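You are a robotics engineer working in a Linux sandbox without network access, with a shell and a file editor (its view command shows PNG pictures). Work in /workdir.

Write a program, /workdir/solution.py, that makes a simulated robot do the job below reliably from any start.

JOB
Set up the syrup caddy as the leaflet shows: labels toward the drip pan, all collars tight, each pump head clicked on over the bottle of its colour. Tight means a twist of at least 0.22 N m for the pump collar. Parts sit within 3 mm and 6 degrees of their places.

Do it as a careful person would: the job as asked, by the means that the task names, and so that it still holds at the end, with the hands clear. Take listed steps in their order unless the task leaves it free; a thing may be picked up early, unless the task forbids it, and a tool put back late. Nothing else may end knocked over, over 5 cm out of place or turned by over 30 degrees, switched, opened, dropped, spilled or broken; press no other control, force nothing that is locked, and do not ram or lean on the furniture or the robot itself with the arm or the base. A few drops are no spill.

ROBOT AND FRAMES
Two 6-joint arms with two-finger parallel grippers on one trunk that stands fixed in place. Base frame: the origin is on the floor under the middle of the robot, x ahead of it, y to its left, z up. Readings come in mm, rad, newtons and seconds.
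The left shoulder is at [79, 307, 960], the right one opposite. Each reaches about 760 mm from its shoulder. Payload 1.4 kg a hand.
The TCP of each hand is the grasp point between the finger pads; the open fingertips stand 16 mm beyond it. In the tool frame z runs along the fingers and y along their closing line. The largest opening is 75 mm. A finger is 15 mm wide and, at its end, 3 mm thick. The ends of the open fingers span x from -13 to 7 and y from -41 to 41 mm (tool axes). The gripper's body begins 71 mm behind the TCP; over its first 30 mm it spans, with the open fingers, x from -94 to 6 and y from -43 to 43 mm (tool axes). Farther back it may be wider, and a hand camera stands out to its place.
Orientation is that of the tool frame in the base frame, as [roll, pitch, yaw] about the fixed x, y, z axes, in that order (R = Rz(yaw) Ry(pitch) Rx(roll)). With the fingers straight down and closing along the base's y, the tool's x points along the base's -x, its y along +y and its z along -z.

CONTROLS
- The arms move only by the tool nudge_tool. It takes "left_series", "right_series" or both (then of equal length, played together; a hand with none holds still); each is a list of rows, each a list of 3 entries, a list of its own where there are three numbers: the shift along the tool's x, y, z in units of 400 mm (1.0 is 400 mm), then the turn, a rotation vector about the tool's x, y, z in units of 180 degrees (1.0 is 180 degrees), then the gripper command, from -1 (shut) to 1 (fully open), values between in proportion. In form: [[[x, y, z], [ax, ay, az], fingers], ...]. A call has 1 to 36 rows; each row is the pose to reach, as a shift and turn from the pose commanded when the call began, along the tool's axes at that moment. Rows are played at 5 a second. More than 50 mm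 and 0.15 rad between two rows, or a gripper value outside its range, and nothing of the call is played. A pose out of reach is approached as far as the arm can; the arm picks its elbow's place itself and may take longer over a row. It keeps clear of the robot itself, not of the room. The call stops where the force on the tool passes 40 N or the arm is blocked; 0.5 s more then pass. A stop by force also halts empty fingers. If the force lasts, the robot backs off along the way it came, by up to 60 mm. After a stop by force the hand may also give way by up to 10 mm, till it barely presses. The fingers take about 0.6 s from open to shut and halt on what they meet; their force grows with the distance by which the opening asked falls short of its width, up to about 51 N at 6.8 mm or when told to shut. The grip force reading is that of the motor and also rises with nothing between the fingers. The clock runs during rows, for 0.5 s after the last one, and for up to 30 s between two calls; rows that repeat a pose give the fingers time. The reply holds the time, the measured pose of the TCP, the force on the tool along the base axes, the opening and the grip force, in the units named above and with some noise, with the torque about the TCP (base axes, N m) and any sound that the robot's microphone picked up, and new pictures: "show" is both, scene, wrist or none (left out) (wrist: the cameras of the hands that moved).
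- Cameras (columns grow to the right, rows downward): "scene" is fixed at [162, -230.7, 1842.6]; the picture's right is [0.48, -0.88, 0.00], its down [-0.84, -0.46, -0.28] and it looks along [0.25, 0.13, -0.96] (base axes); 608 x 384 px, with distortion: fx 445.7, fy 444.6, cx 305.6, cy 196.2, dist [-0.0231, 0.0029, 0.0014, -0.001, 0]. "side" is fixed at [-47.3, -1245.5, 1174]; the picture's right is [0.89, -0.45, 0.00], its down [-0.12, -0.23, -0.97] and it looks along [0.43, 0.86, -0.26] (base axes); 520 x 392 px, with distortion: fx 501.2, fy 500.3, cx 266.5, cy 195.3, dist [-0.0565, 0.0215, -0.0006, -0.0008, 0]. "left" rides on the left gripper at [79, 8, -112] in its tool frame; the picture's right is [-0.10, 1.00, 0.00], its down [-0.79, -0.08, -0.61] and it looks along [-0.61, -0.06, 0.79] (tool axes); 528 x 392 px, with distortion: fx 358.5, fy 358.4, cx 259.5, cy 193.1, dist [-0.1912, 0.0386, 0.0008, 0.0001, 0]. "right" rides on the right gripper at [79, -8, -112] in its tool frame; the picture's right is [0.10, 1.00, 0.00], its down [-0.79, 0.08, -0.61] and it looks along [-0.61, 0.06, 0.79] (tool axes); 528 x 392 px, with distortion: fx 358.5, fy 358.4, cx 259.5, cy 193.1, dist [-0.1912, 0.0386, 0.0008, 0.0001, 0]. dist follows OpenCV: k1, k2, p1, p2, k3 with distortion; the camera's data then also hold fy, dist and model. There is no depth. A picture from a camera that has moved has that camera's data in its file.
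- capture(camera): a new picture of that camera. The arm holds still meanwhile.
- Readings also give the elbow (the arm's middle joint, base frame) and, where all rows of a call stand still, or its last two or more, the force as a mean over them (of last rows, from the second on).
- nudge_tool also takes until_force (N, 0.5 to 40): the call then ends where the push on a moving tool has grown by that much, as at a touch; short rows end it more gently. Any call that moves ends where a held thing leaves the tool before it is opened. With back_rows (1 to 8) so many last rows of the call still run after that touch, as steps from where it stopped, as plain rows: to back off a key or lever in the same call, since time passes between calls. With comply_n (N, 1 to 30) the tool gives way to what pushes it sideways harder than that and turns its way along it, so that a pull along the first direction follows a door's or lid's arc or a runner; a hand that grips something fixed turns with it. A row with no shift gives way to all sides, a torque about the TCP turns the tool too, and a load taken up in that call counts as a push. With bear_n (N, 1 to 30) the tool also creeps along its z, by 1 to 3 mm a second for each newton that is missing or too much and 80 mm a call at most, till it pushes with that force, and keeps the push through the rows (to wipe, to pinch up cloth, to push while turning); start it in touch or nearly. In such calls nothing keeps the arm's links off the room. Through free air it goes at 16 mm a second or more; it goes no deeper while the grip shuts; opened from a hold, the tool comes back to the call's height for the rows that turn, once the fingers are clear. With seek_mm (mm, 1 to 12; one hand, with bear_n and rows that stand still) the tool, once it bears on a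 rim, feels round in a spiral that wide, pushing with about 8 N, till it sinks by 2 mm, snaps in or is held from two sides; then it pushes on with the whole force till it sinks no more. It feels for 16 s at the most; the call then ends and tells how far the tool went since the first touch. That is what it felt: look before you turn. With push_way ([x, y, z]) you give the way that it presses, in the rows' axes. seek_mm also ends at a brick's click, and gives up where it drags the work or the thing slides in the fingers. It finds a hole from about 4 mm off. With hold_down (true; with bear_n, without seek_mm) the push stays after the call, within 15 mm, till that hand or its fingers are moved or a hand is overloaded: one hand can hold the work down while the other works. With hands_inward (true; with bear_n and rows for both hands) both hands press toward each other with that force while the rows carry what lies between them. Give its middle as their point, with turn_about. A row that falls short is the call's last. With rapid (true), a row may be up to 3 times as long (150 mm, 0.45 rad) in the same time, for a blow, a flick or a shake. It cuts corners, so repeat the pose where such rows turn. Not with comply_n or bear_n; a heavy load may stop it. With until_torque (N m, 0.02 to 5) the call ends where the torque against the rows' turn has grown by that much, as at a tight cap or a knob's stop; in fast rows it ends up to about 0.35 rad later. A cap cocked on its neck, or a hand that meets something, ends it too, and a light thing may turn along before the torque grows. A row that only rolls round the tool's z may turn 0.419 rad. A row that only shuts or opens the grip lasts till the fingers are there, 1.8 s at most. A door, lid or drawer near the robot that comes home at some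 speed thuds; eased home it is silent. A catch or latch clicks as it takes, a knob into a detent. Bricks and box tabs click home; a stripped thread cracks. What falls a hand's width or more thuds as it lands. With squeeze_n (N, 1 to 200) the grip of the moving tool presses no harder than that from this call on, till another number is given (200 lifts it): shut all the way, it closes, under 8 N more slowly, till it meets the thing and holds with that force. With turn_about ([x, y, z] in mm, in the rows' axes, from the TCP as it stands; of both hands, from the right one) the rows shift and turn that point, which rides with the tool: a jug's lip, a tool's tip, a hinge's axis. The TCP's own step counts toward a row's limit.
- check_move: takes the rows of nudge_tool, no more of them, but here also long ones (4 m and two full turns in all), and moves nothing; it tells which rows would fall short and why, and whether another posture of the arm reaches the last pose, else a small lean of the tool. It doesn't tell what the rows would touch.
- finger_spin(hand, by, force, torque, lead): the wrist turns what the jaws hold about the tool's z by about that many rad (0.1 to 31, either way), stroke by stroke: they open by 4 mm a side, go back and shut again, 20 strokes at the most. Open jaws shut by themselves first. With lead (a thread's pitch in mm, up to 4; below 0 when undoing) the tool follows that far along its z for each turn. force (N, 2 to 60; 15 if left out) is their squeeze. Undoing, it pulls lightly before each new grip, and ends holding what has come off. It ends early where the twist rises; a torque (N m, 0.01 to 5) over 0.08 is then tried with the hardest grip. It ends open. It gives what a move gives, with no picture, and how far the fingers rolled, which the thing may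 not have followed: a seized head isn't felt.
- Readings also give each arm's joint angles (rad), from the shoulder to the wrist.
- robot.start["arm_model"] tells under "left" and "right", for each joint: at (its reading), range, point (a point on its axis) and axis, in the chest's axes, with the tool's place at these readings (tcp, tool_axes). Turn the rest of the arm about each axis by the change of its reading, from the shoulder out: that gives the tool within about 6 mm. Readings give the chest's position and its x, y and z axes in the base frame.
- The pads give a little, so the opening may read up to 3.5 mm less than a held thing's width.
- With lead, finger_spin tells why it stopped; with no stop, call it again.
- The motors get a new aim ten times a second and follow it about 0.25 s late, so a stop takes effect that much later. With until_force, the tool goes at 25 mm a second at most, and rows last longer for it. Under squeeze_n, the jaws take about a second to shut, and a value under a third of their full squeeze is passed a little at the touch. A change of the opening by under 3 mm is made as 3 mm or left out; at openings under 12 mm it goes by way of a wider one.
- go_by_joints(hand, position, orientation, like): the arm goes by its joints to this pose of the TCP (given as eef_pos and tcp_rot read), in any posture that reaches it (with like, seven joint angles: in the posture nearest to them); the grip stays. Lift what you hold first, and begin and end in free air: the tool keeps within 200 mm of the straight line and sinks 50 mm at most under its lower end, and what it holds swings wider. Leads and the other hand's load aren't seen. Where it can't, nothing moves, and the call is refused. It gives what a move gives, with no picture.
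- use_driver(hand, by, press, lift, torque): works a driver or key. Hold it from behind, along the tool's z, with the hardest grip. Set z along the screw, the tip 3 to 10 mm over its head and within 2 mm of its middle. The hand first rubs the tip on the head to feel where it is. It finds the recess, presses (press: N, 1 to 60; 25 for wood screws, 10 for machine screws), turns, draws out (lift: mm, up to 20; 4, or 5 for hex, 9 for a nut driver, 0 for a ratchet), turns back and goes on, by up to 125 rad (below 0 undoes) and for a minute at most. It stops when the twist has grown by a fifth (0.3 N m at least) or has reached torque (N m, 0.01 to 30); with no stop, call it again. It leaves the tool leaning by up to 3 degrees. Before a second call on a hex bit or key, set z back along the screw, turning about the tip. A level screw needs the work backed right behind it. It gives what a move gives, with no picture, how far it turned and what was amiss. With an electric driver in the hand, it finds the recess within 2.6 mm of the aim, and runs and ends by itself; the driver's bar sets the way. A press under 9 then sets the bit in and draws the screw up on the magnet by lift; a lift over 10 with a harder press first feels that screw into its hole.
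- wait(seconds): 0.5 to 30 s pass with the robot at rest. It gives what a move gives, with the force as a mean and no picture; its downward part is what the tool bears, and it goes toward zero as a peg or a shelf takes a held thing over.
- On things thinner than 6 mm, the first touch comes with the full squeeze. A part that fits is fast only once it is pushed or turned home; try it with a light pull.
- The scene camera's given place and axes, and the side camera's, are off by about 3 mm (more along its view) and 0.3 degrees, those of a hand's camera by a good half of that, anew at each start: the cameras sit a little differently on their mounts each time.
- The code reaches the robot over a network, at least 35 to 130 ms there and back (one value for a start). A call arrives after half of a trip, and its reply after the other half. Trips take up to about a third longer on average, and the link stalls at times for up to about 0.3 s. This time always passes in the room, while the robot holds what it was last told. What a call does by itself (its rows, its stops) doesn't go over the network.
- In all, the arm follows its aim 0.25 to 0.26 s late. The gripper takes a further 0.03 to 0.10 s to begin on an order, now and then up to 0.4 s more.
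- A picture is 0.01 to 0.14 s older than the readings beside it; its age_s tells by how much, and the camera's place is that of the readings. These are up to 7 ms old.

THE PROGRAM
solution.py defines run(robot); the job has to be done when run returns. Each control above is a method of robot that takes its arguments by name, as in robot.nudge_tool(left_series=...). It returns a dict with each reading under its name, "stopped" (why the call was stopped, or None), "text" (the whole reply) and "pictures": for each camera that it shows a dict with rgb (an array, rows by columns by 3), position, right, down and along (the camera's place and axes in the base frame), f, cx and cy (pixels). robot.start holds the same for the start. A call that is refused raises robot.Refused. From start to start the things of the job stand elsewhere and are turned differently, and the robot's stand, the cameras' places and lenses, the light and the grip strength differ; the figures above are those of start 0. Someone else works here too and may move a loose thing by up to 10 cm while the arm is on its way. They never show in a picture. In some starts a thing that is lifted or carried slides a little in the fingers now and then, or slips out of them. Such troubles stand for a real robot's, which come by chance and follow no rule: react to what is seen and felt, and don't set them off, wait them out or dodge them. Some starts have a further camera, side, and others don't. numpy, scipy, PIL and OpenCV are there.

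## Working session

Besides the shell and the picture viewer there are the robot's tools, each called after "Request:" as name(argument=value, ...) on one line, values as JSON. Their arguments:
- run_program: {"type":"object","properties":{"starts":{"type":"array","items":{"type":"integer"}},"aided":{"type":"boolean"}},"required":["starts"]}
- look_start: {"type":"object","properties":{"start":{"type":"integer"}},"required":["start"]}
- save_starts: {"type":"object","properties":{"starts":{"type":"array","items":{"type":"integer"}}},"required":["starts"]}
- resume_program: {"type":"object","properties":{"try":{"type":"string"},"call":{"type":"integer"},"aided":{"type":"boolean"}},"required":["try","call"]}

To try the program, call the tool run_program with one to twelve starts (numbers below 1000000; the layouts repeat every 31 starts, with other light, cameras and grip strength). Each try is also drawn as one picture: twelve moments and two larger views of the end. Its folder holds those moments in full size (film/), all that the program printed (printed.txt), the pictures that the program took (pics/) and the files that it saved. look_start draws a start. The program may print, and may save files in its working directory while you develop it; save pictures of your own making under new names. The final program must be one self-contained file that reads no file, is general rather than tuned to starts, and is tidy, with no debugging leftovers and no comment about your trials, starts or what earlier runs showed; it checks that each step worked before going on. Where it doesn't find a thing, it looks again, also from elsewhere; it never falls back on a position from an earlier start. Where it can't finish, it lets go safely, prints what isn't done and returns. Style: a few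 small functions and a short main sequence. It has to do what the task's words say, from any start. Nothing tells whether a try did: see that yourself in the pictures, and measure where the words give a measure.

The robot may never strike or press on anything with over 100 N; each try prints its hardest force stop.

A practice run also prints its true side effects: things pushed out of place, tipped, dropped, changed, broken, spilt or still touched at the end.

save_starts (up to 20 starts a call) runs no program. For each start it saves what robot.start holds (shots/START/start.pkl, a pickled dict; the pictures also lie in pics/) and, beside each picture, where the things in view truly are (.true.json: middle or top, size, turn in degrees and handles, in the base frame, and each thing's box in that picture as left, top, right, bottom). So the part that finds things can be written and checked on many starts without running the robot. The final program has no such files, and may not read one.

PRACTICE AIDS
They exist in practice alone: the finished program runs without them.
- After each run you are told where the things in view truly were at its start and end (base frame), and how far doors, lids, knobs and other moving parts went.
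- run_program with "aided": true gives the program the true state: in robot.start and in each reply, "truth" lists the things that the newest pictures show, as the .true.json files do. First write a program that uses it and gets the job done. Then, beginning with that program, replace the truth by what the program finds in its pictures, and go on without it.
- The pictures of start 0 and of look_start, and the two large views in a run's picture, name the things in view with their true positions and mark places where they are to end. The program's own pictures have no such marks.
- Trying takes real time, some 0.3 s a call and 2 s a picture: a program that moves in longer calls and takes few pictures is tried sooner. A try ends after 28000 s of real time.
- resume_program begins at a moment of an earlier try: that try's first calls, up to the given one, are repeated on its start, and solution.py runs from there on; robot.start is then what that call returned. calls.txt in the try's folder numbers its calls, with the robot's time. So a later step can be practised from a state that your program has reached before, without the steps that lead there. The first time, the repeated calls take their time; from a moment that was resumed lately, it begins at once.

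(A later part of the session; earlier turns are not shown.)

```bash
cd /workdir && cat src/70_cell.py src/75_moves.py
```

```text
# ---------------------------------------------------------------- the robot at the table

TABLE_TOP = Shape([box(600, 0, TABLE - 100, TABLE, 500, 900)])
BODY = Shape([box(40, 0, 700, 856, 130, 433), box(-20, 0, 800, 2000, 43, 43, 43)]
             + [box(60, y, 800, 1250, 58, 58, 58) for y in (-300, 300)])
LEAFLETS = Shape([box(0, 0, 0, 280, 10, 700)])
RACK_HOLES = [flat(x, 0, 12) for x in (-60, 0, 60)]
SLIDE = np.diag(np.square([6, 0.3, 6, 0.01, 0.2, 0.01]))
FOUND, SEEN = 0.9, 0.22


class Cell:
    """The two arms and what is known of the parts."""

    def __init__(self, robot):
        self.robot, self.belief = robot, Belief()
        self.arms, self.active = [Arm(robot, side, self.belief) for side in SIDES], None
        self.camera = Frame(self.belief, camera_pose(robot.start["pictures"]["scene"]), spread(4, 5, 0.007, 0.007))
        self.caddy, self.rack, self.pan = (Thing(self.belief, kind) for kind in ("caddy", "rack", "pan"))
        self.bottles, self.heads = ([Thing(self.belief, kind, c) for c in POCKETS] for kind in ("bottle", "head"))
        self.collars, self.pumps = ([Thing(self.belief, kind) for _ in POCKETS] for kind in ("collar", "pump"))
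        self.parts = [self.caddy, self.rack, self.pan, *self.bottles, *self.heads, *self.collars, *self.pumps]
        for pump, hole in zip(self.pumps, RACK_HOLES):
            pump.put(hole, spread(1.5, 1, 0.02, 0), self.rack)
        self.low, self.high, self.sides = np.array([150.0, -600.0]), np.array([750.0, 600.0]), None

    @property
    def things(self):
        return [t for t in self.parts if not t.lost]

    def obstacles(self, *without):
        return [(t.shape, t.pose()) for t in self.things if t not in without] + [
            (LEAFLETS, pose(rot([0, 0.25, 0]), (self.high[0] + 30, 0, TABLE))), (BODY, np.eye(4)),
            (TABLE_TOP, np.eye(4))]

    def overview(self):
        """A picture of the whole table, with the arms out of the way."""
        self.retire()
        picture = Picture(self.robot.capture(camera="scene")["pictures"]["scene"], self.camera)
        balance(picture, self.things)
        return picture

    def spot(self, picture, thing, near=None):
        """Seeks a part on the table, near a place or anywhere, and takes it to be where it shows."""
        low, high = (self.low, self.high) if near is None else np.clip([near - 125, near + 125], self.low, self.high)
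        others = around(picture, thing, [t for t in self.things if not t.rests_on(thing)])
        score, T = find(picture, thing, others, low, high)
        if score > FOUND and (thing.lost or norm(T[:2, 3] - thing.pose()[:2, 3]) > 4):
            thing.put(T, spread(12, 0.3, 0.002, 0.1))
            thing.faces[:] = 0
            self.belief.update(thing.relative(picture.camera)[1], np.diag([0.16, 0.16, 0, 0, 0, 100]), np.zeros(6))
            thing.agreement = measure(picture, thing, self.things)

    def look(self, arm):
        """Takes a hand picture, measures everything in it and seeks what is no longer in its place."""
        picture = arm.picture()
        for thing in self.things:
            grip = adjoint(inv(thing.local()))
            thing.agreement = measure(picture, thing, self.things, grip @ SLIDE @ grip.T if thing is arm.held else None)
        balance(picture, self.things)
        for thing in self.things:
            if thing.parent is None and thing.agreement is not None and thing.agreement < 0.4:
                self.spot(picture, thing, thing.pose()[:2, 3])
        for bottle in self.bottles:
            if not bottle.lost and (bottle.agreement or 0) > 0.4:
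                read_faces(picture, bottle, self.things)
        return picture

    def travel(self, arm, goal, opening=None):
        if self.active is not arm:
            self.retire()
        self.active = arm
        if opening is not None and abs(opening - arm.opening) > 2:
            arm.fingers(opening)
        arm.glide(route(arm, goal, self.obstacles(arm.held)), 25 if arm.held else 40)

    def park(self, arm):
        arm.glide(route(arm, pointing((200, 480 * arm.s, 1010), 50 * DEG * arm.s, 0), self.obstacles(arm.held)), 45)

    def retire(self):
        if self.active:
            self.park(self.active)
        self.active = None


def route(arm, goal, obstacles):
    """Poses through which the hand and its load get to the goal with room to spare."""
    start, balls = arm.pose(), hand_balls(arm.opening)
    if arm.held:
        balls = np.vstack([balls, load_balls(arm.held, arm.held.local())])
    ends = clearance(obstacles, [start, goal], balls)

    def leg(A, B):
        path = between(A, B, 12, 0.06)
        if min(slack(arm.s, T) for T in path[::2]) < min(0.06, slack(arm.s, start) - 0.01):
            return np.inf
        places = np.array([T[:3, 3] for T in path])
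        need = np.minimum(22, np.minimum(*[gap - 2 + 0.25 * norm(places - T[:3, 3], axis=1)
                                           for gap, T in zip(ends, (start, goal))]))
        return len(path) + 30 * max(0, (need - clearance(obstacles, path, balls)).max())

    def raised(T):
        inward = unit(np.r_[[60, 300 * arm.s] - T[:2, 3], 0])
        ways = [shifted(T, UP * up + inward * back) for up in (0, 40, 80, 130, 190) for back in (0, 60, 130)]
        return [W for W in ways if slack(arm.s, W) > 0.06]

    best = leg(start, goal), [goal]
    if best[0] <= len(between(start, goal, 12, 0.06)):
        return [goal]
    outs = sorted(((leg(start, A), A) for A in raised(start)), key=lambda v: v[0])
    ins = sorted(((leg(B, goal), B) for B in raised(goal)), key=lambda v: v[0])
    homes = [flat(330, 230 * arm.s, z, -0.25 * arm.s - yaw_of(goal)) @ pose(goal[:3, :3]) for z in (960, 1030)]
    for a, A in outs:
        for b, B in ins:
            for stops in [[A, B]] + [[A, H, B] for H in homes]:
                legs = list(zip(stops, stops[1:]))
                if a + b + sum(norm(P[:3, 3] - Q[:3, 3]) / 12 for P, Q in legs) < best[0] - 3:
                    best = min(best, (a + b + sum(leg(P, Q) for P, Q in legs), stops + [goal]), key=lambda v: v[0])
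    if best[0] > 400:
        raise Failed("there is no free way for the hand")
    return best[1]


# ---------------------------------------------------------------- looking round

def viewpoints(cell, target, distance, arms):
    """Poses (cost, arm, pose) from which a hand's camera sees a target just above the fingers."""
    found, obstacles = [], cell.obstacles()
    for arm in arms:
        ahead = np.arctan2(target[1] - 300 * arm.s, target[0] - 60)
        sight = arm.camera.guess[:3, 3] + distance * np.array([-np.sin(0.35), 0, np.cos(0.35)])
        for aside in np.arange(-120, 121, 20) * DEG:
            for tilt in np.arange(0, 61, 10) * DEG:
                T = pointing(target, ahead + aside, tilt) @ pose(None, -sight)
                cost = strain(arm.s, [T]) + abs(aside) / 2 + abs(tilt - 0.3) + (arm is not cell.active) / 2
                if cost < np.inf and T[2, 3] > TABLE + 150 and clearance(obstacles, [T], hand_balls(75))[0] > 25:
                    found.append((cost, arm, T))
    return sorted(found, key=lambda v: v[0])


def look_at(cell, target, distance, arms=None):
    views = viewpoints(cell, target, distance, arms or cell.arms)
    if not views:
        raise Failed("no hand gets a view of the place")
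    cell.travel(*views[0][1:], 75)
    return cell.look(views[0][1])


def locate(cell, thing):
    """Seeks a part that is lost: with the scene camera, then with the hands' cameras from place to place."""
    if thing.lost and thing.parent:
        locate(cell, thing.parent)
    if thing.lost:
        cell.spot(cell.overview(), thing)
    places = [(cell.low[0] + x, y) for y in (-400, -200, 0, 200, 400) for x in (100, 280)]
    for place in ([] if thing.last_place is None else [thing.last_place]) + places:
        if thing.lost:
            cell.spot(look_at(cell, np.r_[place, TABLE], 340), thing)
    if thing.lost:
        raise Failed(f"the {thing.name} is nowhere to be seen")


def calibrate(cell, arm):
    """Learns the errors of an arm from views of the caddy and of the parts near the arm."""
    loose = np.array([t.pose()[:3, 3] for t in cell.things if t.parent is None and t is not cell.rack])
    nearest = loose[np.argsort(np.abs(loose[:, 1] - 300 * arm.s))[:4]].mean(0)
    for target, distance in ((cell.caddy.pose()[:3, 3], 380), (nearest, 320)):
        views = viewpoints(cell, target, distance, [arm])
        for _, _, T in views[:16:5]:
            cell.travel(arm, T, 75)
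            before, picture = (cell.belief.x.copy(), cell.belief.P.copy()), arm.picture()
            for thing in sorted(cell.things, key=lambda t: norm(t.pose()[:3, 3] - target) - t.shape.radius):
                thing.agreement = measure(picture, thing, cell.things)
            if np.median([t.agreement for t in cell.things if t.agreement is not None] or 0) > 0.42:
                balance(picture, cell.things)
                break
            cell.belief.x, cell.belief.P = before


def survey(cell):
    """Finds the parts and the bounds of the table, and calibrates the arms."""
    for arm in cell.arms:
        cell.park(arm)
    picture = cell.overview()
    cell.spot(picture, cell.caddy)
    locate(cell, cell.caddy)
    middle = cell.caddy.pose()[0, 3]
    cell.low[0], cell.high[0] = np.clip(front_edge(picture), middle - 320, middle - 200), middle + 130
    for thing in cell.parts:
        if thing.lost and not thing.parent:
            cell.spot(picture, thing)
    for arm in cell.arms:
        calibrate(cell, arm)
    for thing in cell.parts:
        locate(cell, thing)
    across = [t.pose()[1, 3] for t in cell.things]
    cell.sides = min(across), max(across) + 30


# ---------------------------------------------------------------- choosing grips

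Hold = namedtuple("Hold", "cost arm grip pose")
Move = namedtuple("Move", "cost arm grip start end")


def cheapest(options):
    return min(options, key=lambda v: v[0], default=None)


def holds(cell, thing, place, rise, room, like=None):
    """The ways to hold a part at a place, the cheapest first; like limits them to the grips of other holds."""
    obstacles, grasps, found = cell.obstacles(thing), GRASPS[thing.kind], []
    everything = [(arm, grip) for arm in cell.arms for grip in range(len(grasps))]
    for arm, grip in everything if like is None else [(hold.arm, hold.grip) for hold in like[:24]]:
        cost, turned = stance(arm.s, thing, grasps[grip], place, rise, obstacles, GRIP_WIDTH[thing.kind] + room)
        if turned is not None:
            found.append(Hold(cost + awkwardness(grasps[grip]), arm, grip, turned))
    return sorted(found, key=lambda hold: hold.cost)


def lift_of(thing):
    return WAY_IN[thing.kind] if thing.parent else 25


def picks_of(cell, thing):
    return holds(cell, thing, thing.pose(), lift_of(thing), GRIP_ROOM[thing.kind])


def puts_of(cell, thing, goal):
    grasps = GRASPS[thing.kind]
    puts = holds(cell, thing, goal, WAY_IN[thing.kind], 3 if thing is cell.pan else 8)
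    if thing is cell.pan:
        dipped = goal @ pose(rot([DIP, 0, 0])) @ inv(goal)
        puts = [hold for hold in puts if slack(hold.arm.s, dipped @ hold.pose @ grasps[hold.grip]) > 0.15]
    return [hold for hold in puts if tilt_of(grasps[hold.grip]) < MOST_TILT[thing.kind] * DEG] or puts


def pairs(picks, puts):
    return [Move(a.cost + b.cost, a.arm, a.grip, a.pose, b.pose)
            for a in picks for b in puts if (a.arm, a.grip) == (b.arm, b.grip)]


def free_spots(cell, thing, kept=()):
    """For a few roomy places on the table, the poses in which a part can stand there."""
    grid = np.array([[x, y, TABLE + 10] for x in range(260, 541, 20) for y in np.arange(*cell.sides, 20)], float)
    turns = [flat(yaw=yaw * DEG) for yaw in range(0, 360 // TURNS[thing.kind], 30)]
    rim = np.vstack(thing.shape.hulls)[::4] * [1, 1, 0]
    points = np.stack([grid[:, None] + carry(T, rim) for T in turns], 1)
    room = 1.5 * np.minimum(points[..., 0] - cell.low[0], cell.high[0] - points[..., 0])
    for shape, T in [(t.shape, t.pose()) for t in cell.things if t is not thing] + list(kept):
        room = np.minimum(room, shape.distance(carry(inv(T), points)))
    room = room.min(2)
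    cost = np.abs(grid[:, 0] - 380) + 0.5 * np.abs(grid[:, 1]) - 4 * np.minimum(room.max(1), 60)
    cost[room.max(1) < 22] = np.inf
    for _ in range(8):
        k = cost.argmin()
        if cost[k] < np.inf:
            yield [shifted(T, grid[k] - UP * 10) for T, gap in zip(turns, room[k]) if gap >= 22]
        cost[norm(grid - grid[k], axis=1) < 60] = np.inf


def stopovers(cell, thing, picks, puts=(), kept=()):
    """Moves to a spot on the table; their cost includes that of the move from there to one of the puts."""
    moves, enough = [], sum(found[0].cost for found in (picks, puts) if found) + 4
    for spots in free_spots(cell, thing, kept):
        for spot in spots:
            onward = pairs(holds(cell, thing, spot, 25, GRIP_ROOM[thing.kind], puts), puts)
            extra = 1 + min([move.cost for move in onward] + [30] if puts else [0])
            moves += [move._replace(cost=move.cost + extra)
                      for move in pairs(picks, holds(cell, thing, spot, 25, 14, picks))]
        if moves and cheapest(moves).cost < enough:
            break
    return moves


def next_move(cell, thing, goal):
    """The next move of a part, and whether it ends at the goal or at a spot where the grip is changed."""
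    picks, puts = picks_of(cell, thing), puts_of(cell, thing, goal)
    direct = best = cheapest(pairs(picks, puts))
    if thing.kind != "pump" and picks and puts and (not direct or direct.cost > picks[0].cost + puts[0].cost + 3):
        best = cheapest(stopovers(cell, thing, picks, puts) + pairs(picks, puts))
    if not best:
        raise Failed(f"there is no way to reach the {thing.name} or its place")
    return best, direct is not None and best.cost == direct.cost
```

```bash
cd /workdir && cat src/80_steps.py src/90_main.py
```

```text
# ---------------------------------------------------------------- picking up and setting down

SQUEEZE = {"pan": 30, "bottle": 40, "pump": 30, "collar": 30, "head": 200}


def confirm(thing, expected):
    """Makes sure that the last picture showed a thing about where it was expected."""
    if (thing.agreement or 0) < SEEN:
        if thing.parent is None:
            thing.lose()
        raise Failed(f"the {thing.name} does not show where it was")
    off = untwist(inv(expected) @ thing.pose())
    if norm(off[:3]) > 12 or abs(off[5]) > 0.3:
        raise Failed(f"the {thing.name} has moved")


def reach_for(cell, arm, thing, target, opening):
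    """Brings the open hand to the pose that target() gives, looking twice at the thing on the way."""
    expected = thing.pose()
    cell.travel(arm, backed_off(target(), 55), opening)
    cell.look(arm)
    confirm(thing, expected)
    arm.glide([backed_off(target(), 24)], 14)
    cell.look(arm)
    confirm(thing, expected)
    arm.settle(backed_off(target(), 24), within=3)
    arm.glide([target()], 9)
    arm.settle(target(), within=1.5, tries=2)


def gripped(arm, thing):
    return abs(arm.opening - GRIP_WIDTH[thing.kind] + 1.5) < 4.5


def take_hold(arm, thing, turn):
    """Lets a gripped part ride on the hand: the pads have centred it and set it upright between them."""
    T = inv(arm.pose()) @ thing.pose() @ turn
    axis = unit(T[:3, 2] * [1, 0, 1])
    T[:3, :3] = rot(np.cross(T[:3, 2], axis)) @ T[:3, :3]
    if thing.kind in ("pan", "bottle"):
        T = T @ flat(yaw=np.pi / 4 - (np.arctan2(T[1, 0], T[1, 1]) + np.pi / 4) % (np.pi / 2))
    T[1, 3] = 0
    thing.put(T, spread(1.2, 1.2, 0.015, 0.03), arm)
    arm.held = thing


def pick(cell, thing, move):
    arm, grasp, rise = move.arm, GRASPS[thing.kind][move.grip], lift_of(thing)
    turn = inv(thing.pose()) @ move.start
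    reach_for(cell, arm, thing, lambda: thing.pose() @ turn @ grasp, GRIP_WIDTH[thing.kind] + GRIP_ROOM[thing.kind])
    arm.fingers(0, squeeze_n=SQUEEZE[thing.kind])
    if not gripped(arm, thing):
        raise Failed(f"the fingers missed the {thing.name}")
    take_hold(arm, thing, turn)
    arm.glide([shifted(arm.pose(), UP * rise)], 12)


def look_holding(cell, arm):
    if not gripped(arm, arm.held):
        raise Failed(f"the {arm.held.name} has left the fingers")
    cell.look(arm)


def let_go(cell, arm, parent, T, doubt, room):
    """Opens the fingers by room, draws back and checks that the part is at the pose T on its parent."""
    arm.relax()
    thing, arm.held = arm.held, None
    thing.put(T, doubt, parent)
    arm.fingers(arm.opening + room)
    arm.glide([backed_off(arm.pose(), 55)], 14)
    expected = thing.pose()
    cell.look(arm)
    confirm(thing, expected)


def set_down(cell, arm, spot):
    thing = arm.held
    cell.travel(arm, shifted(spot @ inv(thing.local()), UP * 20))
    look_holding(cell, arm)
    T = spot @ inv(thing.local())
    arm.glide([shifted(T, UP * 6)], 8)
    arm.follow(arm.line([shifted(T, UP * -2)], 3), -1.5 * UP)
    P = thing.pose()
    let_go(cell, arm, None, flat(*P[:2, 3], TABLE, yaw_of(P)), spread(2, 0.3, 0.002, 0.04), 16)


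def move_aside(cell, thing, kept=()):
    """Moves a part to a roomy spot near the robot, clear of the shapes in kept."""
    move = cheapest(stopovers(cell, thing, picks_of(cell, thing), kept=kept))
    if not move:
        raise Failed(f"there is no room for the {thing.name}")
    pick(cell, thing, move)
    set_down(cell, move.arm, move.end)


def fetch(cell, thing, goal):
    """Gets a part into a grip in which it can be put at goal(); gives the arm and the turn it will have there."""
    for _ in range(4):
        move, direct = next_move(cell, thing, goal())
        turn = inv(goal()) @ move.end
        pick(cell, thing, move)
        if direct:
            return move.arm, turn
        set_down(cell, move.arm, move.end)
    raise Failed(f"no good grip was found for the {thing.name}")


# ---------------------------------------------------------------- fitting parts together

RIMS = {"pan": [(7, 0)], "bottle": [(30, 0)], "pump": [(100, 0), (28, 72)], "collar": [(38, 0), (26, 0)],
        "head": [(12, 0)]}
PECKS = [(0, 0), (0, 0), (1.5, 0), (-1.5, 0), (0, 1.5), (0, -1.5)]
SEATED = {"pan": spread(0.7, 1, 0.005, 0.004), "bottle": spread(0.8, 0.7, 0.004, 0.03),
          "pump": spread(0.7, 1, 0.01, 0), "collar": spread(0.7, 1.5, 0.01, 0), "head": spread(0.5, 1, 0.01, 0.04)}


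class Fitting:
    """A held part on its way into the seat whose pose seat() gives."""

    def __init__(self, cell, arm, seat):
        self.cell, self.arm, self.thing, self.seat = cell, arm, arm.held, seat

    def at(self, height, x=0.0, y=0.0):
        return self.seat() @ flat(x, y, height) @ inv(self.thing.local())

    def height(self):
        return (inv(self.seat()) @ self.thing.pose())[2, 3]

    def line_up(self, target, lead=0):
        """Brings the part just over a rim, to target(gap), minding its axis at the height lead."""
        self.arm.glide([target(9)], 8)
        look_holding(self.cell, self.arm)
        point = carry(self.thing.local(), UP * lead)
        self.arm.settle(target(9), point, 1, 2)
        self.arm.glide([target(4)], 2.5)
        self.arm.settle(target(4), point, 0.7, 2)

    def enter(self, rim, lead):
        """Gets the part past a rim that it meets at that height, trying round about if it lands on it."""
        for x, y in PECKS:
            self.line_up(lambda gap: self.at(rim + gap, x, y), lead)
            self.arm.follow(self.arm.line([self.at(rim - 6, x, y)], 1.5))
            for force in (0, 5, 9) if self.thing.kind == "head" else (0, 4):
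                if force:
                    self.arm.press(self.at(rim - 6, x, y), -force * UP)
                if self.height() < rim - 4:
                    return
            self.arm.relax()
        raise Failed(f"the {self.thing.name} does not go in")

    def sink(self):
        for rim, lead in RIMS[self.thing.kind]:
            self.enter(rim, lead)
        self.arm.follow(self.arm.line([self.at(-2)], 3))
        for force in (2, 5):
            self.arm.press(self.at(-2), -force * UP)
            if self.height() < 2.5:
                return
        raise Failed(f"the {self.thing.name} does not go all the way down")

    def dip(self):
        """Dips the pan's front edge into the recess, slides it to the wall and lays the pan flat."""
        turn = flat(yaw=np.pi * (self.seat()[:3, 1] @ self.cell.caddy.pose()[:3, 1] < 0))

        def edge_at(x, y, z, roll=DIP):
            return self.seat() @ turn @ pose(rot([roll, 0, 0]), (x, y - 20, z)) @ flat(0, 20) @ turn @ inv(self.thing.local())

        for y in (3, 4.5, 2):
            self.line_up(lambda gap: edge_at(0, y, 7 + gap))
            axes = (self.seat() @ turn)[:3, :3]
            for place, force in (((0, y, 1), (0, 0, -2)), ((3, y, 1), (2, 0, -2)), ((-3, y, 1), (-2, 0, -2)),
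                                 ((0, -1.5, 1), (0, -2.5, -2)), ((0, -1, -1, 0), (0, -1.5, -3))):
                self.arm.follow(self.arm.line([edge_at(*place)], 2), axes @ force)
            for x, y_ in ((0, 0), (2, 1), (-2, -1), (2, -1), (-2, 1)):
                self.arm.press(self.at(-1.5), axes @ (x, y_, -3))
                if self.height() < 1.5:
                    return
            self.arm.relax()
        raise Failed("the pan does not go into its recess")

    def click(self):
        """Gets a head onto the stem and pushes till it snaps on."""
        self.arm.heard = ""
        self.enter(*RIMS["head"][0])
        try:
            for force in (14, 22, 30, 30):
                if "snap" not in self.arm.heard:
                    self.arm.bear(force)
            self.arm.resume()
        except Stopped:
            pass
        if "snap" not in self.arm.heard:
            raise Failed(f"the {self.thing.name} does not click on")

    def carry_out(self):
        kind = self.thing.kind
        self.cell.travel(self.arm, self.at(WAY_IN[kind] + 4))
        try:
            {"pan": self.dip, "head": self.click}.get(kind, self.sink)()
        except Failed:
            self.arm.relax()
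            self.arm.glide([shifted(self.arm.pose(), UP * (WAY_IN[kind] - self.height()))], 8)
            raise


def install(cell, thing, parent, T):
    """Puts a part into its seat, which has the pose T on the parent."""
    locate(cell, parent)
    locate(cell, thing)
    arm, turn = fetch(cell, thing, lambda: parent.pose() @ T)
    Fitting(cell, arm, lambda: parent.pose() @ T @ turn).carry_out()
    let_go(cell, arm, parent, T @ turn, SEATED[thing.kind], 5 if thing.kind == "pan" else 12)
    off = untwist(inv(T @ turn) @ thing.local())
    if norm(off[:3]) > 3 or abs(off[5]) > 5.5 * DEG:
        raise Failed(f"the {thing.name} does not sit right")


def front_face(cell, bottle):
    """The face that bears a bottle's label; the hands look round the bottle till that is clear."""
    for attempt in range(6):
        locate(cell, bottle)
        faces, T = label_candidates(bottle), bottle.pose()
        if len(faces) == 1:
            return faces[0]
        views = []
        for cost, arm, view in viewpoints(cell, carry(T, UP * 65), 260, cell.arms):
            back = inv(view @ arm.camera.guess)
            for k in faces:
                hidden = any(shape.hides(carry(inv(P) @ T @ quarter(k), LABEL), inv(back @ P)[:3, 3]).mean() > 0.3
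                             for shape, P in cell.obstacles(bottle))
                if facing(back @ T @ quarter(k)) > 0.35 and not hidden:
                    views.append((cost - 4 * facing(back @ T @ quarter(k)), arm, view))
        if views and attempt != 3:
            cell.travel(*cheapest(views)[1:], 75)
            cell.look(cell.active)
        else:
            move_aside(cell, bottle)
    raise Failed(f"the label of the {bottle.name} is not to be seen")


# ---------------------------------------------------------------- screwing a collar on

PITCH, TIGHT = 2.0, 0.45


def strokes(cell, collar):
    """The arm, its lean and the longest run of headings (falling) through which it can turn a collar."""
    place, obstacles, runs = collar.pose()[:3, 3] + UP * TIP_HEIGHT["collar"], cell.obstacles(collar), []
    yaws = np.arange(180, -181, -10) * DEG
    for arm in cell.arms:
        for tilt in (15, 10, 20, 25, 30, 35, 40):
            poses = [by_tip(place, yaw, tilt * DEG) for yaw in yaws]
            good = np.array([slack(arm.s, T) > 0.2 for T in poses]) & (clearance(obstacles, poses, hand_balls(48)) > 2)
            for span in np.split(np.arange(len(yaws)), np.flatnonzero(np.diff(good)) + 1):
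                if good[span[0]] and len(span) > 3:
                    runs.append((abs(tilt - 15) / 4 - len(span) - (arm is cell.active), arm, tilt * DEG, yaws[span]))
    if not runs:
        raise Failed("there is no room to turn the collar")
    return cheapest(runs)[1:]


def tighten(cell, collar):
    """Runs a collar down its thread with a light grip, then twists it tight with the hardest."""
    arm, tilt, yaws = strokes(cell, collar)

    def at(yaw):
        return by_tip(collar.pose()[:3, 3] + UP * TIP_HEIGHT["collar"], yaw, tilt)

    def arc(a, b):
        return [at(yaw) for yaw in np.linspace(a, b, int(abs(a - b) / 0.125) + 2)[1:]]

    def swing_back(yaw):
        arm.fingers(48)
        arm.follow(arc(yaw, yaws[0]))
        arm.settle(at(yaws[0]), within=2, tries=1)

    def turned_to():
        yaw = yaws[0] - (yaws[0] - yaw_of(arm.pose()) + 0.3) % (2 * np.pi) + 0.3
        collar.guess = shifted(collar.guess, -UP * (yaws[0] - yaw) * PITCH / (2 * np.pi))
        return yaw

    middle = yaws[len(yaws) // 2]
    reach_for(cell, arm, collar, lambda: at(middle), 50)
    swing_back(middle)
    for _ in range(int(26 / (yaws[0] - yaws[-1])) + 4):
        arm.fingers(0, squeeze_n=14)
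        if not gripped(arm, collar):
            raise Failed("the fingers missed the collar")
        try:
            arm.follow(arc(yaws[0], yaws[-1]), until_torque=0.15)
        except Stopped:
            swing_back(turned_to())
            arm.fingers(0, squeeze_n=200)
            for yaw in np.arange(yaws[0], max(yaws[-1], yaws[0] - 60 * DEG), -6 * DEG)[1:]:
                arm.follow([at(yaw)])
                if arm.moment[2] > TIGHT:
                    let_go_of(arm, 48)
                    cell.belief.loosen(collar.slot, spread(0.5, 1.5, 0.01, 0))
                    cell.belief.loosen(collar.parent.slot, spread(0.6, 0, 0.003, 0.04))
                    cell.look(arm)
                    return
        swing_back(turned_to())
    raise Failed("the collar does not get tight")


def let_go_of(arm, opening):
    arm.relax()
    arm.fingers(opening)
    arm.glide([backed_off(arm.pose(), 55)], 14)


# ---------------------------------------------------------------- bringing the caddy within reach

CADDY_GRASPS = [by_tip((x, 28, 28), yaw * DEG, tilt * DEG) for x in (-39, 39) for yaw in (90, 270)
                for tilt in (25, 35, 45)]


def distance_out(place, arms):
    return min(np.hypot(place[0] - 60, place[1] - 300 * arm.s) for arm in arms)


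def overreach(cell, T):
    """By how much the caddy at the pose T stands too far off for the hands to work upright over it."""
    pockets = carry(T, np.array(list(POCKETS.values()), float))
    by_rack = [min(cell.arms, key=lambda arm: distance_out(cell.rack.pose()[:2, 3], [arm]))]
    excess = [max(distance_out(p, cell.arms) - 465, distance_out(p, by_rack) - 560) for p in pockets]
    if cell.pan.parent is not cell.caddy:
        excess.append(distance_out((T @ flat(*RECESS))[:3, 3], cell.arms) - 490)
    return max(*excess, 0)


def sweep(cell, goal):
    return [cell.caddy.pose()] + between(cell.caddy.pose(), goal, 20, 1)


def in_the_way(cell, goal):
    """The loose things that the caddy would come near on its way to the goal."""
    backs, found = [inv(T) for T in sweep(cell, goal)], []
    for thing in cell.things:
        if thing.parent is None and thing is not cell.caddy:
            rim = carry(thing.pose(), np.vstack(thing.shape.hulls)[::3] * [1, 1, 0] + UP * 10)
            gaps = cell.caddy.shape.distance(np.stack([carry(back, rim) for back in backs])).min(1)
            if gaps.min() < min(20, gaps[0] - 3):
                found.append(thing)
    return found


def near_place(cell):
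    """The best place for the caddy: within easy reach, well on the table, and with little in the way."""
    T, options = cell.caddy.pose(), []
    for x in range(0, -261, -15):
        for y in range(-200, 201, 20):
            goal = shifted(T, (x, y, 0))
            if goal[0, 3] > max(cell.low[0] + 115, 330):
                options.append((3 * overreach(cell, goal) + 0.15 * np.hypot(x, y), goal))
    best = np.inf, T
    for cost, goal in sorted(options, key=lambda v: v[0]):
        if cost < best[0]:
            best = cheapest([best, (cost + sum(1e3 if t is cell.rack else 45 for t in in_the_way(cell, goal)), goal)])
    return best[1]


def drag(cell, goal):
    """Takes the caddy by a wall between two pockets, eases its weight and slides it to the goal."""
    caddy, options = cell.caddy, []
    obstacles = cell.obstacles(*[t for t in cell.things if t.rests_on(caddy)])
    for arm in cell.arms:
        for grasp in CADDY_GRASPS:
            path = [T @ grasp for T in sweep(cell, goal)]
            path += [backed_off(path[0], 55), backed_off(path[-1], 55)]
            gap = clearance(obstacles, path, hand_balls(46)).min()
            options.append((strain(arm.s, path) + 20 / max(gap, 1e-3) + abs(tilt_of(grasp) - 0.7), arm, grasp))
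    cost, arm, grasp = cheapest(options)
    if cost > 20:
        raise Failed("no hand can get at the caddy")
    reach_for(cell, arm, caddy, lambda: caddy.pose() @ grasp, 46)
    arm.fingers(0, squeeze_n=200)
    shift = (goal[:3, 3] - caddy.pose()[:3, 3]) * [1, 1, 0]
    end, way, pull = shifted(arm.pose(), shift), unit(shift), 5.0
    try:
        for _ in range(int(norm(shift) / 30) + 6):
            left = arm.miss(end) @ way
            if left < 8 or arm.opening < 24:
                break
            aim = shifted(end, -way * max(left - 30, 0))
            arm.follow(arm.line([aim], 6), 5 * UP + pull * way)
            pull = np.clip(pull + 0.1 * arm.miss(aim) @ way, 0, 14)
    finally:
        arm.relax()
        T = flat(yaw=yaw_of(arm.pose()) - yaw_of(grasp))
        place = carry(arm.pose(), TIP) - carry(T @ grasp, TIP)
        caddy.put(shifted(T, [*place[:2], TABLE]), spread(5, 0.3, 0.002, 0.04))
    let_go_of(arm, 46)
    expected = caddy.pose()
    cell.look(arm)
    confirm(caddy, expected)
    look_at(cell, caddy.pose()[:3, 3], 340, [arm])


def bring_near(cell):
    """Clears the way and slides the caddy to where the hands can work over it."""
    for thing in cell.parts:
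        locate(cell, thing)
    if overreach(cell, cell.caddy.pose()) < 12:
        return
    goal = near_place(cell)
    for _ in range(8):
        blocking = in_the_way(cell, goal)
        if not blocking:
            break
        if cell.rack in blocking:
            raise Failed("the rack stands in the caddy's way")
        move_aside(cell, blocking[0], [(cell.caddy.shape, T) for T in sweep(cell, goal)])
    if not blocking and norm(goal[:2, 3] - cell.caddy.pose()[:2, 3]) > 10:
        drag(cell, goal)


# ---------------------------------------------------------------- the job

def put_pan(cell):
    locate(cell, cell.caddy)
    if not any(hold.cost < 3 for hold in puts_of(cell, cell.pan, cell.caddy.pose() @ flat(*RECESS))):
        bring_near(cell)
    install(cell, cell.pan, cell.caddy, flat(*RECESS))


def put_bottle(cell, k):
    bottle = cell.bottles[k]
    front = front_face(cell, bottle)
    install(cell, bottle, cell.caddy, flat(*POCKETS[bottle.colour]) @ quarter(-front))
    if label_candidates(bottle) != [front]:
        raise Failed(f"the label of the {bottle.name} faces the wrong way")


def put_pump(cell, k):
    """The pumps are taken from the near end of the rack."""
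    locate(cell, cell.rack)
    free = [pump for pump in cell.pumps if pump.parent not in cell.bottles[:k]]
    pump = min(free, key=lambda t: -1 if t.lost or t.parent is not cell.rack else t.pose()[0, 3])
    install(cell, pump, cell.bottles[k], flat(z=26))


def put_collar(cell, k):
    install(cell, cell.collars[k], cell.bottles[k], flat(z=122))


def tighten_collar(cell, k):
    tighten(cell, cell.collars[k])


def put_head(cell, k):
    pump = next(pump for pump in cell.pumps if pump.parent is cell.bottles[k])
    install(cell, cell.heads[k], pump, flat(z=122, yaw=yaw_of(cell.caddy.pose()) - yaw_of(pump.pose())))


def put_away(cell, arm):
    """Puts the held part back: a pump into the rack, anything else onto the table."""
    thing, options = arm.held, []
    if thing.kind == "pump":
        taken = [pump.local() for pump in cell.pumps if pump.parent is cell.rack]
        spots = [cell.rack.pose() @ T for T in RACK_HOLES if all(norm((T - P)[:3, 3]) > 20 for P in taken)]
    else:
        spots = [spot for spots in free_spots(cell, thing) for spot in spots]
    for spot in spots:
        options.append(stance(arm.s, thing, inv(thing.local()), spot, 108 if thing.kind == "pump" else 25,
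                              cell.obstacles(thing), arm.opening + 14))
    if not options or cheapest(options)[1] is None:
        raise Failed(f"there is no place to put the {thing.name} back")
    if thing.kind == "pump":
        T = inv(cell.rack.pose()) @ cheapest(options)[1]
        Fitting(cell, arm, lambda: cell.rack.pose() @ T).carry_out()
        let_go(cell, arm, cell.rack, T, spread(1.5, 1, 0.02, 0), 12)
    else:
        set_down(cell, arm, cheapest(options)[1])


def free_hand(cell):
    """Gets the working hand empty and clear of the parts after a step has failed."""
    arm = cell.active
    if arm and arm.held and not gripped(arm, arm.held):
        arm.held.lose()
        arm.held = None
    if arm and arm.held:
        put_away(cell, arm)
    elif arm and arm.grip == -1:
        let_go_of(arm, arm.opening + 12)


def attempt(cell, step, *args):
    """Carries out a step, starting it afresh a few times if need be."""
    for _ in range(5):
        try:
            free_hand(cell)
            step(cell, *args)
            return True
        except Failed as trouble:
            print(f"{step.__name__}: {trouble}")
    return False


def run(robot):
    cell = Cell(robot)
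    steps = [(survey,), (put_pan,), (bring_near,)] + [
        (step, k) for step in (put_bottle, put_pump, put_collar, tighten_collar, put_head) for k in range(3)]
    while steps and attempt(cell, *steps[0]):
        steps.pop(0)
    attempt(cell, Cell.retire)
    for step, *args in steps:
        print("Not done:", step.__name__, *(list(POCKETS)[k] for k in args))
```

```bash
cd /workdir && cat dbg.py dbg_run.py fake.py t32.py ed.py both.sh
```

```text
import pickle,os,time,traceback
def tpose(t):
    T=flat(*t['centre'][:2],t['foot_top_z'][0],np.radians(t['yaw']))
    return T@flat(0,14.5,0) if 'head' in t['name'] else T
KINDS={'syrup caddy':'caddy','steel drip pan':'pan','syrup bottle':'bottle','syrup pump':'pump','pump collar':'collar','pump head':'head','rack':'rack'}
def kind_of(t):
    for k,v in KINDS.items():
        if t['name'].endswith(k): return v,(t['name'].split()[0] if v in('bottle','head') else None)
    return None,None
def overlay(pic,things,k=1):
    im=cv2.resize(np.ascontiguousarray(pic.data['rgb'][...,::-1]),None,fx=k,fy=k,interpolation=cv2.INTER_CUBIC)
    im[cv2.resize(pic.clear,None,fx=k,fy=k,interpolation=cv2.INTER_NEAREST)==0]//=2
    back=inv(pic.camera.pose())
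    for t in things:
        uv=pic.trace(t.shape,back@t.pose(),around(pic,t,things),3)[0]
        for u,v in uv: cv2.circle(im,(int((u+.5)*k),int((v+.5)*k)),0,(0,255,0),-1)
        if len(uv) and t.agreement is not None: cv2.putText(im,'%.2f'%t.agreement,tuple(int(a) for a in uv.mean(0)*k),0,.4,(0,255,255),1)
    return im
class Spy:
    """wraps the robot: logs every call"""
    def __init__(s,robot):
        s.r=robot;s.start=robot.start;s.Refused=robot.Refused;s.n=0;s.truth=robot.start.get('truth',[]);s.clock=0
    def __getattr__(s,name):
        def call(**kw):
            r=getattr(s.r,name)(**kw);s.n+=1
            if r.get('truth'): s.truth=r['truth']
            s.clock=r.get('clock',s.clock)
            extra=[l for l in r.get('text','').split('\n') if l and name!='check_move' and not l.startswith(('clock','left_','right_','chest','left joints','right joints','taken','stopped','stops so far'))][:3]
            if r.get('stopped') or extra: say('!!',name,r.get('stopped'),extra)
            if 'left_eef_pos' in r: s.reply=r
            s.text=r.get('text');return r
        return call
SPY=[None];T0=time.time()
def say(*a):
    with np.printoptions(precision=1,suppress=True,linewidth=200):
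        line=' '.join('%.2f'%v if isinstance(v,(float,np.floating)) else str(v) for v in a)
    with open('say.txt','a') as f: f.write('[%d %.0fs] '%(SPY[0].n,SPY[0].clock)+line+'\n' if SPY[0] else line+'\n')
def true_of(t):
    c=[x for x in SPY[0].truth if kind_of(x)==(t.kind,t.colour) and 'size' in x]
    if not c or t.lost: return None
    m=carry(t.pose(),np.array([0,-14.5*(t.kind=='head'),{'pump':67}.get(t.kind,t.shape.middle[2])]));x=min(c,key=lambda x:norm(x['centre']-m))
    return x,m
def brief(t):
    if t.lost: return t.name+' LOST'
    r=true_of(t);q='%s q=%s'%(t.name,'-' if t.agreement is None else '%.2f'%t.agreement)
    if r is None: return q
    x,m=r;T=t.pose();dy='' if t.kind in('pump','collar') else ' dyaw %.1f'%((np.degrees(yaw_of(T))-x['yaw']+45)%90-45 if t.kind!='head' else np.degrees(wrap(yaw_of(T)-np.radians(x['yaw']))))
    return q+' true%s z%d yaw%d tilt%s e-t%s%s'%(np.array(x['centre'],int),x['foot_top_z'][0],x['yaw'],x['tilt'],(m-x['centre']).round(1),dy)
def snapshot(c,camera,arm=None):
    return dict(side=arm and arm.side,opening=arm and arm.opening,tool=arm and arm.pose(),cam=camera.pose(),mount=camera.local(),table=camera.table,low=c.low.copy(),high=c.high.copy(),
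      things=[(t.kind,t.colour,t.pose(),bool(arm) and t is arm.held,t.agreement,(lambda G:G@c.belief.P@G.T)(t.relative(camera)[1])) for t in c.things])
def state(arm):
    r=SPY[0].reply;s=arm.side
    with np.printoptions(precision=1,suppress=True): return 'tip%s lag%s F%s M%s w%.1f'%(carry(arm.pose(),TIP),carry(arm.command,TIP)-carry(arm.reading,TIP),r[s+'_ft_force'],r[s+'_moment'],arm.opening)

CELL=[None];AIM=[None];FIT=[None];LAST=[None]
def hook(name,before=None,after=None,owner=None):
    f=getattr(owner,name) if owner else globals()[name]
    def g(*a,**k):
        if before: before(*a,**k)
        r=f(*a,**k)
        if after: after(r,*a,**k)
        return r
    g.__name__=name
    if owner: setattr(owner,name,g)
    else: globals()[name]=g
def rel():
    f=FIT[0];return (untwist(inv(f.seat())@f.thing.pose())*[1,1,1,57.3,57.3,57.3]).round(1)
def flush():
    if LAST[0]:
        n,pic,arm,pre=LAST[0];LAST[0]=None;c=CELL[0]
        pickle.dump(dict(pre=pre,post=snapshot(c,pic.camera,arm),data=pic.data,truth=SPY[0].truth),open('o/%04d.pkl'%n,'wb'))
        cv2.imwrite('o/%04d.jpg'%n,overlay(pic,c.things,2),[1,85])
def took(pic,arm):
    c=CELL[0];LAST[0]=SPY[0].n,pic,arm,snapshot(c,pic.camera,arm)
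def looked(r,c,arm):
    flush();t=arm.held or AIM[0]
    if t: say('  look',brief(t),'| caddy',c.caddy.agreement,*(['rel',rel()] if FIT[0] and arm.held else []),*([t.faces] if t.kind=='bottle' else []))
def listing(*a):
    flush()
    for t in CELL[0].parts: say('    ',brief(t),*([t.faces] if t.kind=='bottle' else []))
def install_hooks():
    hook('__init__',None,lambda r,c,robot:CELL.__setitem__(0,c),Cell)
    hook('picture',None,took,Arm);hook('overview',None,lambda pic,c:took(pic,None),Cell);hook('look',None,looked,Cell)
    hook('send',lambda *a,**k:flush(),None,Arm)
    hook('find',None,lambda r,pic,t,*a:say('  find',t.name,r[0],None if r[1] is None else r[1][:2,3],'was',None if t.lost else t.pose()[:2,3],t.agreement) if SPY[0].clock>15 or r[0]<1.1 else 0)
    hook('calibrate',lambda c,a:listing() if a.s>0 else 0,lambda r,c,a:say('cal',a.side,c.belief.x[a.zero]*1000,[round(float(t.agreement),2) for t in c.things if t.agreement is not None]))
    hook('survey',None,lambda r,c:(listing(),say('bounds',c.low,c.high,c.sides)))
    hook('attempt',lambda c,step,*a:say('==',step.__name__,*a,'real %d cpu %d'%(time.time()-T0,time.process_time())))
    hook('reach_for',lambda c,arm,t,*a:(AIM.__setitem__(0,t),FIT.__setitem__(0,None)),lambda r,c,arm,t,target,o:say('  reached miss',arm.miss(target())))
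    hook('pick',lambda c,t,m:say('pick',t.name,m.arm.side,'tilt',round(np.degrees(tilt_of(GRASPS[t.kind][m.grip]))),'cost',m.cost,'to',m.end[:3,3].round()),lambda r,c,t,m:say('  picked w',m.arm.opening))
    hook('set_down',lambda *a:FIT.__setitem__(0,None))
    hook('carry_out',lambda f:FIT.__setitem__(0,f),lambda r,f:say('  fitted',rel(),state(f.arm)),Fitting)
    hook('line_up',None,lambda r,f,*a:say('  lined',rel()),Fitting)
    hook('height',None,lambda r,f:say('   h',rel()),Fitting)
    hook('bear',None,lambda r,a,f:say('  bear',f,rel(),state(a)),Arm)
    hook('follow',None,lambda r,a,path,forces=0,**k:say('   f',np.array(forces) if np.ndim(forces)==1 else '',rel() if FIT[0] and a.held else '',state(a)) if np.ndim(forces)==1 else say('   tw',state(a)) if len(path)==1 and a.grip==-1 and not a.held else 0,Arm)
    hook('drag',lambda c,g:say('drag',(g-c.caddy.pose())[:2,3]),lambda r,c,g:say('  dragged, off',(g-c.caddy.pose())[:2,3],'over',float(overreach(c,c.caddy.pose()))))
    hook('strokes',None,lambda r,*a:say('strokes',r[0].side,np.degrees([r[1],r[2][0],r[2][-1]])))
    hook('front_face',None,lambda r,c,b:say('front',r,b.faces,'label yaw',np.degrees(yaw_of(b.pose()@quarter(r))),brief(b)))
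    hook('__init__',lambda e,*a:say('XX',*a),None,Failed)
real_run=run
def run(robot):
    os.makedirs('o',exist_ok=True);SPY[0]=Spy(robot);install_hooks()
    try:
        real_run(SPY[0]);SPY[0].capture(camera='scene');listing()
    except Exception: say(traceback.format_exc());raise
"""offline logic test: kinematic robot, vision replaced by the belief itself"""
exec(open('/workdir/load.py').read())
import time,traceback
FRICTION*=1e-6;BACKLASH*=1e-6;STIFFNESS*=1e6
class Fake:
    class Refused(Exception): pass
    def __init__(s,n):
        s.start=common.load(n);s.st={k:v for k,v in s.start.items() if k.startswith(('left_','right_'))};s.t=0;s.pics=0;s.sq=200;s.strokes=0;s.log=[]
    def T(s,side): return pose(Rotation.from_euler('xyz',s.st[side+'_tcp_rot']).as_matrix(),s.st[side+'_eef_pos'])
    def set(s,side,T): s.st[side+'_tcp_rot']=Rotation.from_matrix(T[:3,:3]).as_euler('xyz');s.st[side+'_eef_pos']=T[:3,3]
    def go_by_joints(s,hand,position,orientation,like): s.st[hand+'_tcp_rot']=orientation;s.st[hand+'_eef_pos']=position;return dict(s.st,stopped=None)
    def nudge_tool(s,**k):
        side='left' if 'left_series' in k else 'right';rows=k[side+'_series'];T=s.T(side);s.t+=.2*len(rows)+.7
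        for r in rows:
            P=T@twist(np.r_[np.array(r[0])*400,np.array(r[1])*np.pi])
            if slack(SIDES[side],P)<0: s.log.append('REACH');break
        s.set(side,P);g=rows[-1][2];s.sq=k.get('squeeze_n',s.sq)
        s.st[side+'_width']=(g+1)*37.5 if g>-1 else GRIP_WIDTH.get(s.aim.kind,30)-1.3
        s.st[side+'_moment']=[0,0,.5];stop=None
        if 'until_torque' in k:
            s.strokes+=abs(untwist(inv(T)@P)[5]) if len(rows)<20 else .125*len(rows)
            if s.strokes>19: s.strokes=0;stop='torque'
        return dict(s.st,stopped=stop,text='heard: snap' if 'bear_n' in k else '')
R=[None];rng=np.random.default_rng(0)
def look(c,arm):
    R[0].pics+=1;back=inv(arm.camera.pose())
    for t in c.things: t.agreement=.7
    for b in c.bottles:
        for k in range(4):
            T=back@b.pose()@quarter(k);p=carry(T,LABEL.mean(0))
            if facing(T)>.25 and abs(p[0]/p[2])<.7 and -.55<p[1]/p[2]<.25 and p[2]>0 and not any(t.shape.hides(carry(inv(t.pose())@b.pose()@quarter(k),LABEL),inv(back@t.pose())[:3,3]).mean()>.5 for t in c.things if t is not b): b.faces[k]+=facing(T)*(1 if k==b.true else -1)
Cell.look=look
def survey(c):
    for a in c.arms: c.park(a)
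    tr=common.truth(R[0].n);free=list(c.parts)
    for t in tr:
        k,col=kind_of(t)
        if k and k!='pump':
            p=next(p for p in free if (p.kind,p.colour)==(k,col));free.remove(p);T=tpose(t)
            if k=='bottle': p.true=rng.integers(4);T=T@quarter(-p.true)
            p.put(T,spread(1,.3,.002,.01))
    if c.rack.lost:
        ps=np.array([t['centre'] for t in tr if kind_of(t)[0]=='pump']);d=ps[ps[:,0].argmax()]-ps[ps[:,0].argmin()];c.rack.put(flat(*ps[:,:2].mean(0),TABLE,np.arctan2(d[1],d[0])),np.ones(6))
    m=c.caddy.pose()[0,3];c.low[0],c.high[0]=m-280,m+130
    for a in c.arms:
        loose=np.array([t.pose()[:3,3] for t in c.things if t.parent is None and t is not c.rack])
        look_at(c,c.caddy.pose()[:3,3],380,[a]);look_at(c,loose[np.argsort(np.abs(loose[:,1]-300*a.s))[:4]].mean(0),320,[a])
    y=[t.pose()[1,3] for t in c.things];c.sides=min(y),max(y)+30
def hook(name,before=None,after=None):
    f=globals()[name]
    def g(*a,**k):
        if before: before(*a,**k)
        r=f(*a,**k)
        if after: after(r,*a,**k)
        return r
    g.__name__=name;globals()[name]=g
L=lambda x:R[0].log.append(x)
hook('reach_for',lambda c,arm,t,*a:setattr(R[0],'aim',t))
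hook('pick',lambda c,t,m:L('%s:%s%d'%(t.kind[:2],m.arm.side[0],round(np.degrees(tilt_of(GRASPS[t.kind][m.grip]))))+('(%d)'%m.cost if m.cost>6 else '')))
hook('set_down',lambda *a:L('v'))
hook('drag',lambda c,g:L('DRAG%s'%(g-c.caddy.pose())[:2,3].astype(int)),lambda r,c,g:L('over%d'%overreach(c,c.caddy.pose())))
hook('strokes',None,lambda r,*a:L('T%s%d/%d'%(r[0].side[0],np.degrees(r[1])+.5,np.degrees(r[2][0]-r[2][-1]))))
hook('viewpoints',lambda c,t,d,a:L('o') if d==260 else 0)
def chk(r,arm,goal,obst):
    balls=hand_balls(arm.opening)
    if arm.held: balls=np.vstack([balls,load_balls(arm.held,arm.held.local())])
    path=[arm.pose()]
    for T in r: path+=between(path[-1],T,10,.05)
    g=clearance(obst,path,balls)
    if g.min()<min(g[0],g[-1],12)-3: L('GAP%d'%g.min())
hook('route',None,chk)
print_=print
def print(*a,**k): L('!'+' '.join(map(str,a)) if a[0]!='Not done:' else '_')
if __name__=='__main__':
    for n in eval(sys.argv[1]):
        R[0]=Fake(n);R[0].n=n;t0=time.time()
        try: run(R[0])
        except Exception: L(traceback.format_exc())
        print_(n,'%ds %dp cpu%d'%(R[0].t,R[0].pics,time.time()-t0),*R[0].log,flush=True)
"""find() scores on saved pictures: true hit (colour/agreement) and the best false alternative"""
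exec(open('/workdir/load.py').read())
def picture_of(d,which='post'):
    B=Belief();S=d[which];cam=Frame(B,S['cam'],np.ones(6));cam.table=d['post']['table'];pic=Picture(d['data'],cam)
    if S['side']:
        cam.local=lambda:S['mount'];cam.pose=lambda:S['cam'];pic=Picture(d['data'],cam,S['opening'])
    return B,pic
def scores(pic,t,others,low,high):
    got=[];f=fit;m=match
    r=find(pic,t,others,(low+high)/2,(high-low)/2);return r
if __name__=='__main__':
  for s in eval(sys.argv[1]):
    fs=sorted(glob.glob('runs/018_start%d/o/*.pkl'%s))[:5]
    tr=[x for x in pickle.load(open(fs[0],'rb'))['truth'] if kind_of(x)[0] and kind_of(x)[0]!='pump'];TB={}
    if not any(kind_of(x)[0]=='rack' for x in tr):
        ps=np.array([x['centre'] for x in pickle.load(open(fs[0],'rb'))['truth'] if kind_of(x)[0]=='pump']);v=ps[ps[:,0].argmax()]-ps[ps[:,0].argmin()];tr.append(dict(name='rack',centre=ps.mean(0),foot_top_z=[740],yaw=np.degrees(np.arctan2(v[1],v[0]))))
    for f in fs:
        d=pickle.load(open(f,'rb'));B,pic=picture_of(d);S=d['post'];out=[]
        off=np.median([T[:3,3]-min((tpose(x) for x in tr if kind_of(x)==(k,c)),key=lambda P:norm(P[:3,3]-T[:3,3]))[:3,3] for k,c,T,*_ in S['things'] if k not in('pump','rack')],0)*[1,1,0]
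        ts=[]
        for x in tr:
            t=Thing(B,*kind_of(x));c=[T for k,col,T,*_ in S['things'] if (k,col)==kind_of(x) and norm(T[:2,3]-tpose(x)[:2,3])<25]
            t.put(c[0] if c else shifted(tpose(x),off),np.ones(6));ts.append(t)
        pic.camera.table=TB.get(S['side'],np.array([0.07,-0.17,5.05]));balance(pic,ts if S['side'] else []);TB[S['side']]=pic.camera.table;t0=time.process_time()
        for t in ts:
            T=inv(pic.camera.pose())@t.pose();oth=around(pic,t,ts);share=pic.trace(t.shape,T,oth)[3]
            if share<.7 or T[2,3]<50: continue
            sc,P=find(pic,t,oth,S['low'],S['high']);ok=P is not None and norm(P[:2,3]-t.pose()[:2,3])<12
            fs_,Q=find(pic,t,around(pic,None,ts),S['low'],S['high'])
            out.append('%s%s:%.2f%s'%((t.colour or '')[:1],t.kind[:2],sc,'' if ok else 'X')+('(f%.2f %s)'%(fs_,Q[:2,3].astype(int)) if fs_>.8 else ''))
        print(s,(S['side'] or 'scene')[0],*out,'%.1fs'%((time.process_time()-t0)/max(len(out),1)/2),flush=True)
def sub(p,a,b):
    p='/workdir/'+p;s=open(p).read();assert s.count(a)==1,(p,a,s.count(a));open(p,'w').write(s.replace(a,b))
#!/bin/bash
# both.sh script.py "list a" "list b"
(OMP_NUM_THREADS=1 timeout 570 python3 $1 "$2" > /tmp/a0 2>&1 & OMP_NUM_THREADS=1 timeout 570 python3 $1 "$3" > /tmp/a1 2>&1; wait); sort -n -s /tmp/a0 /tmp/a1
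```

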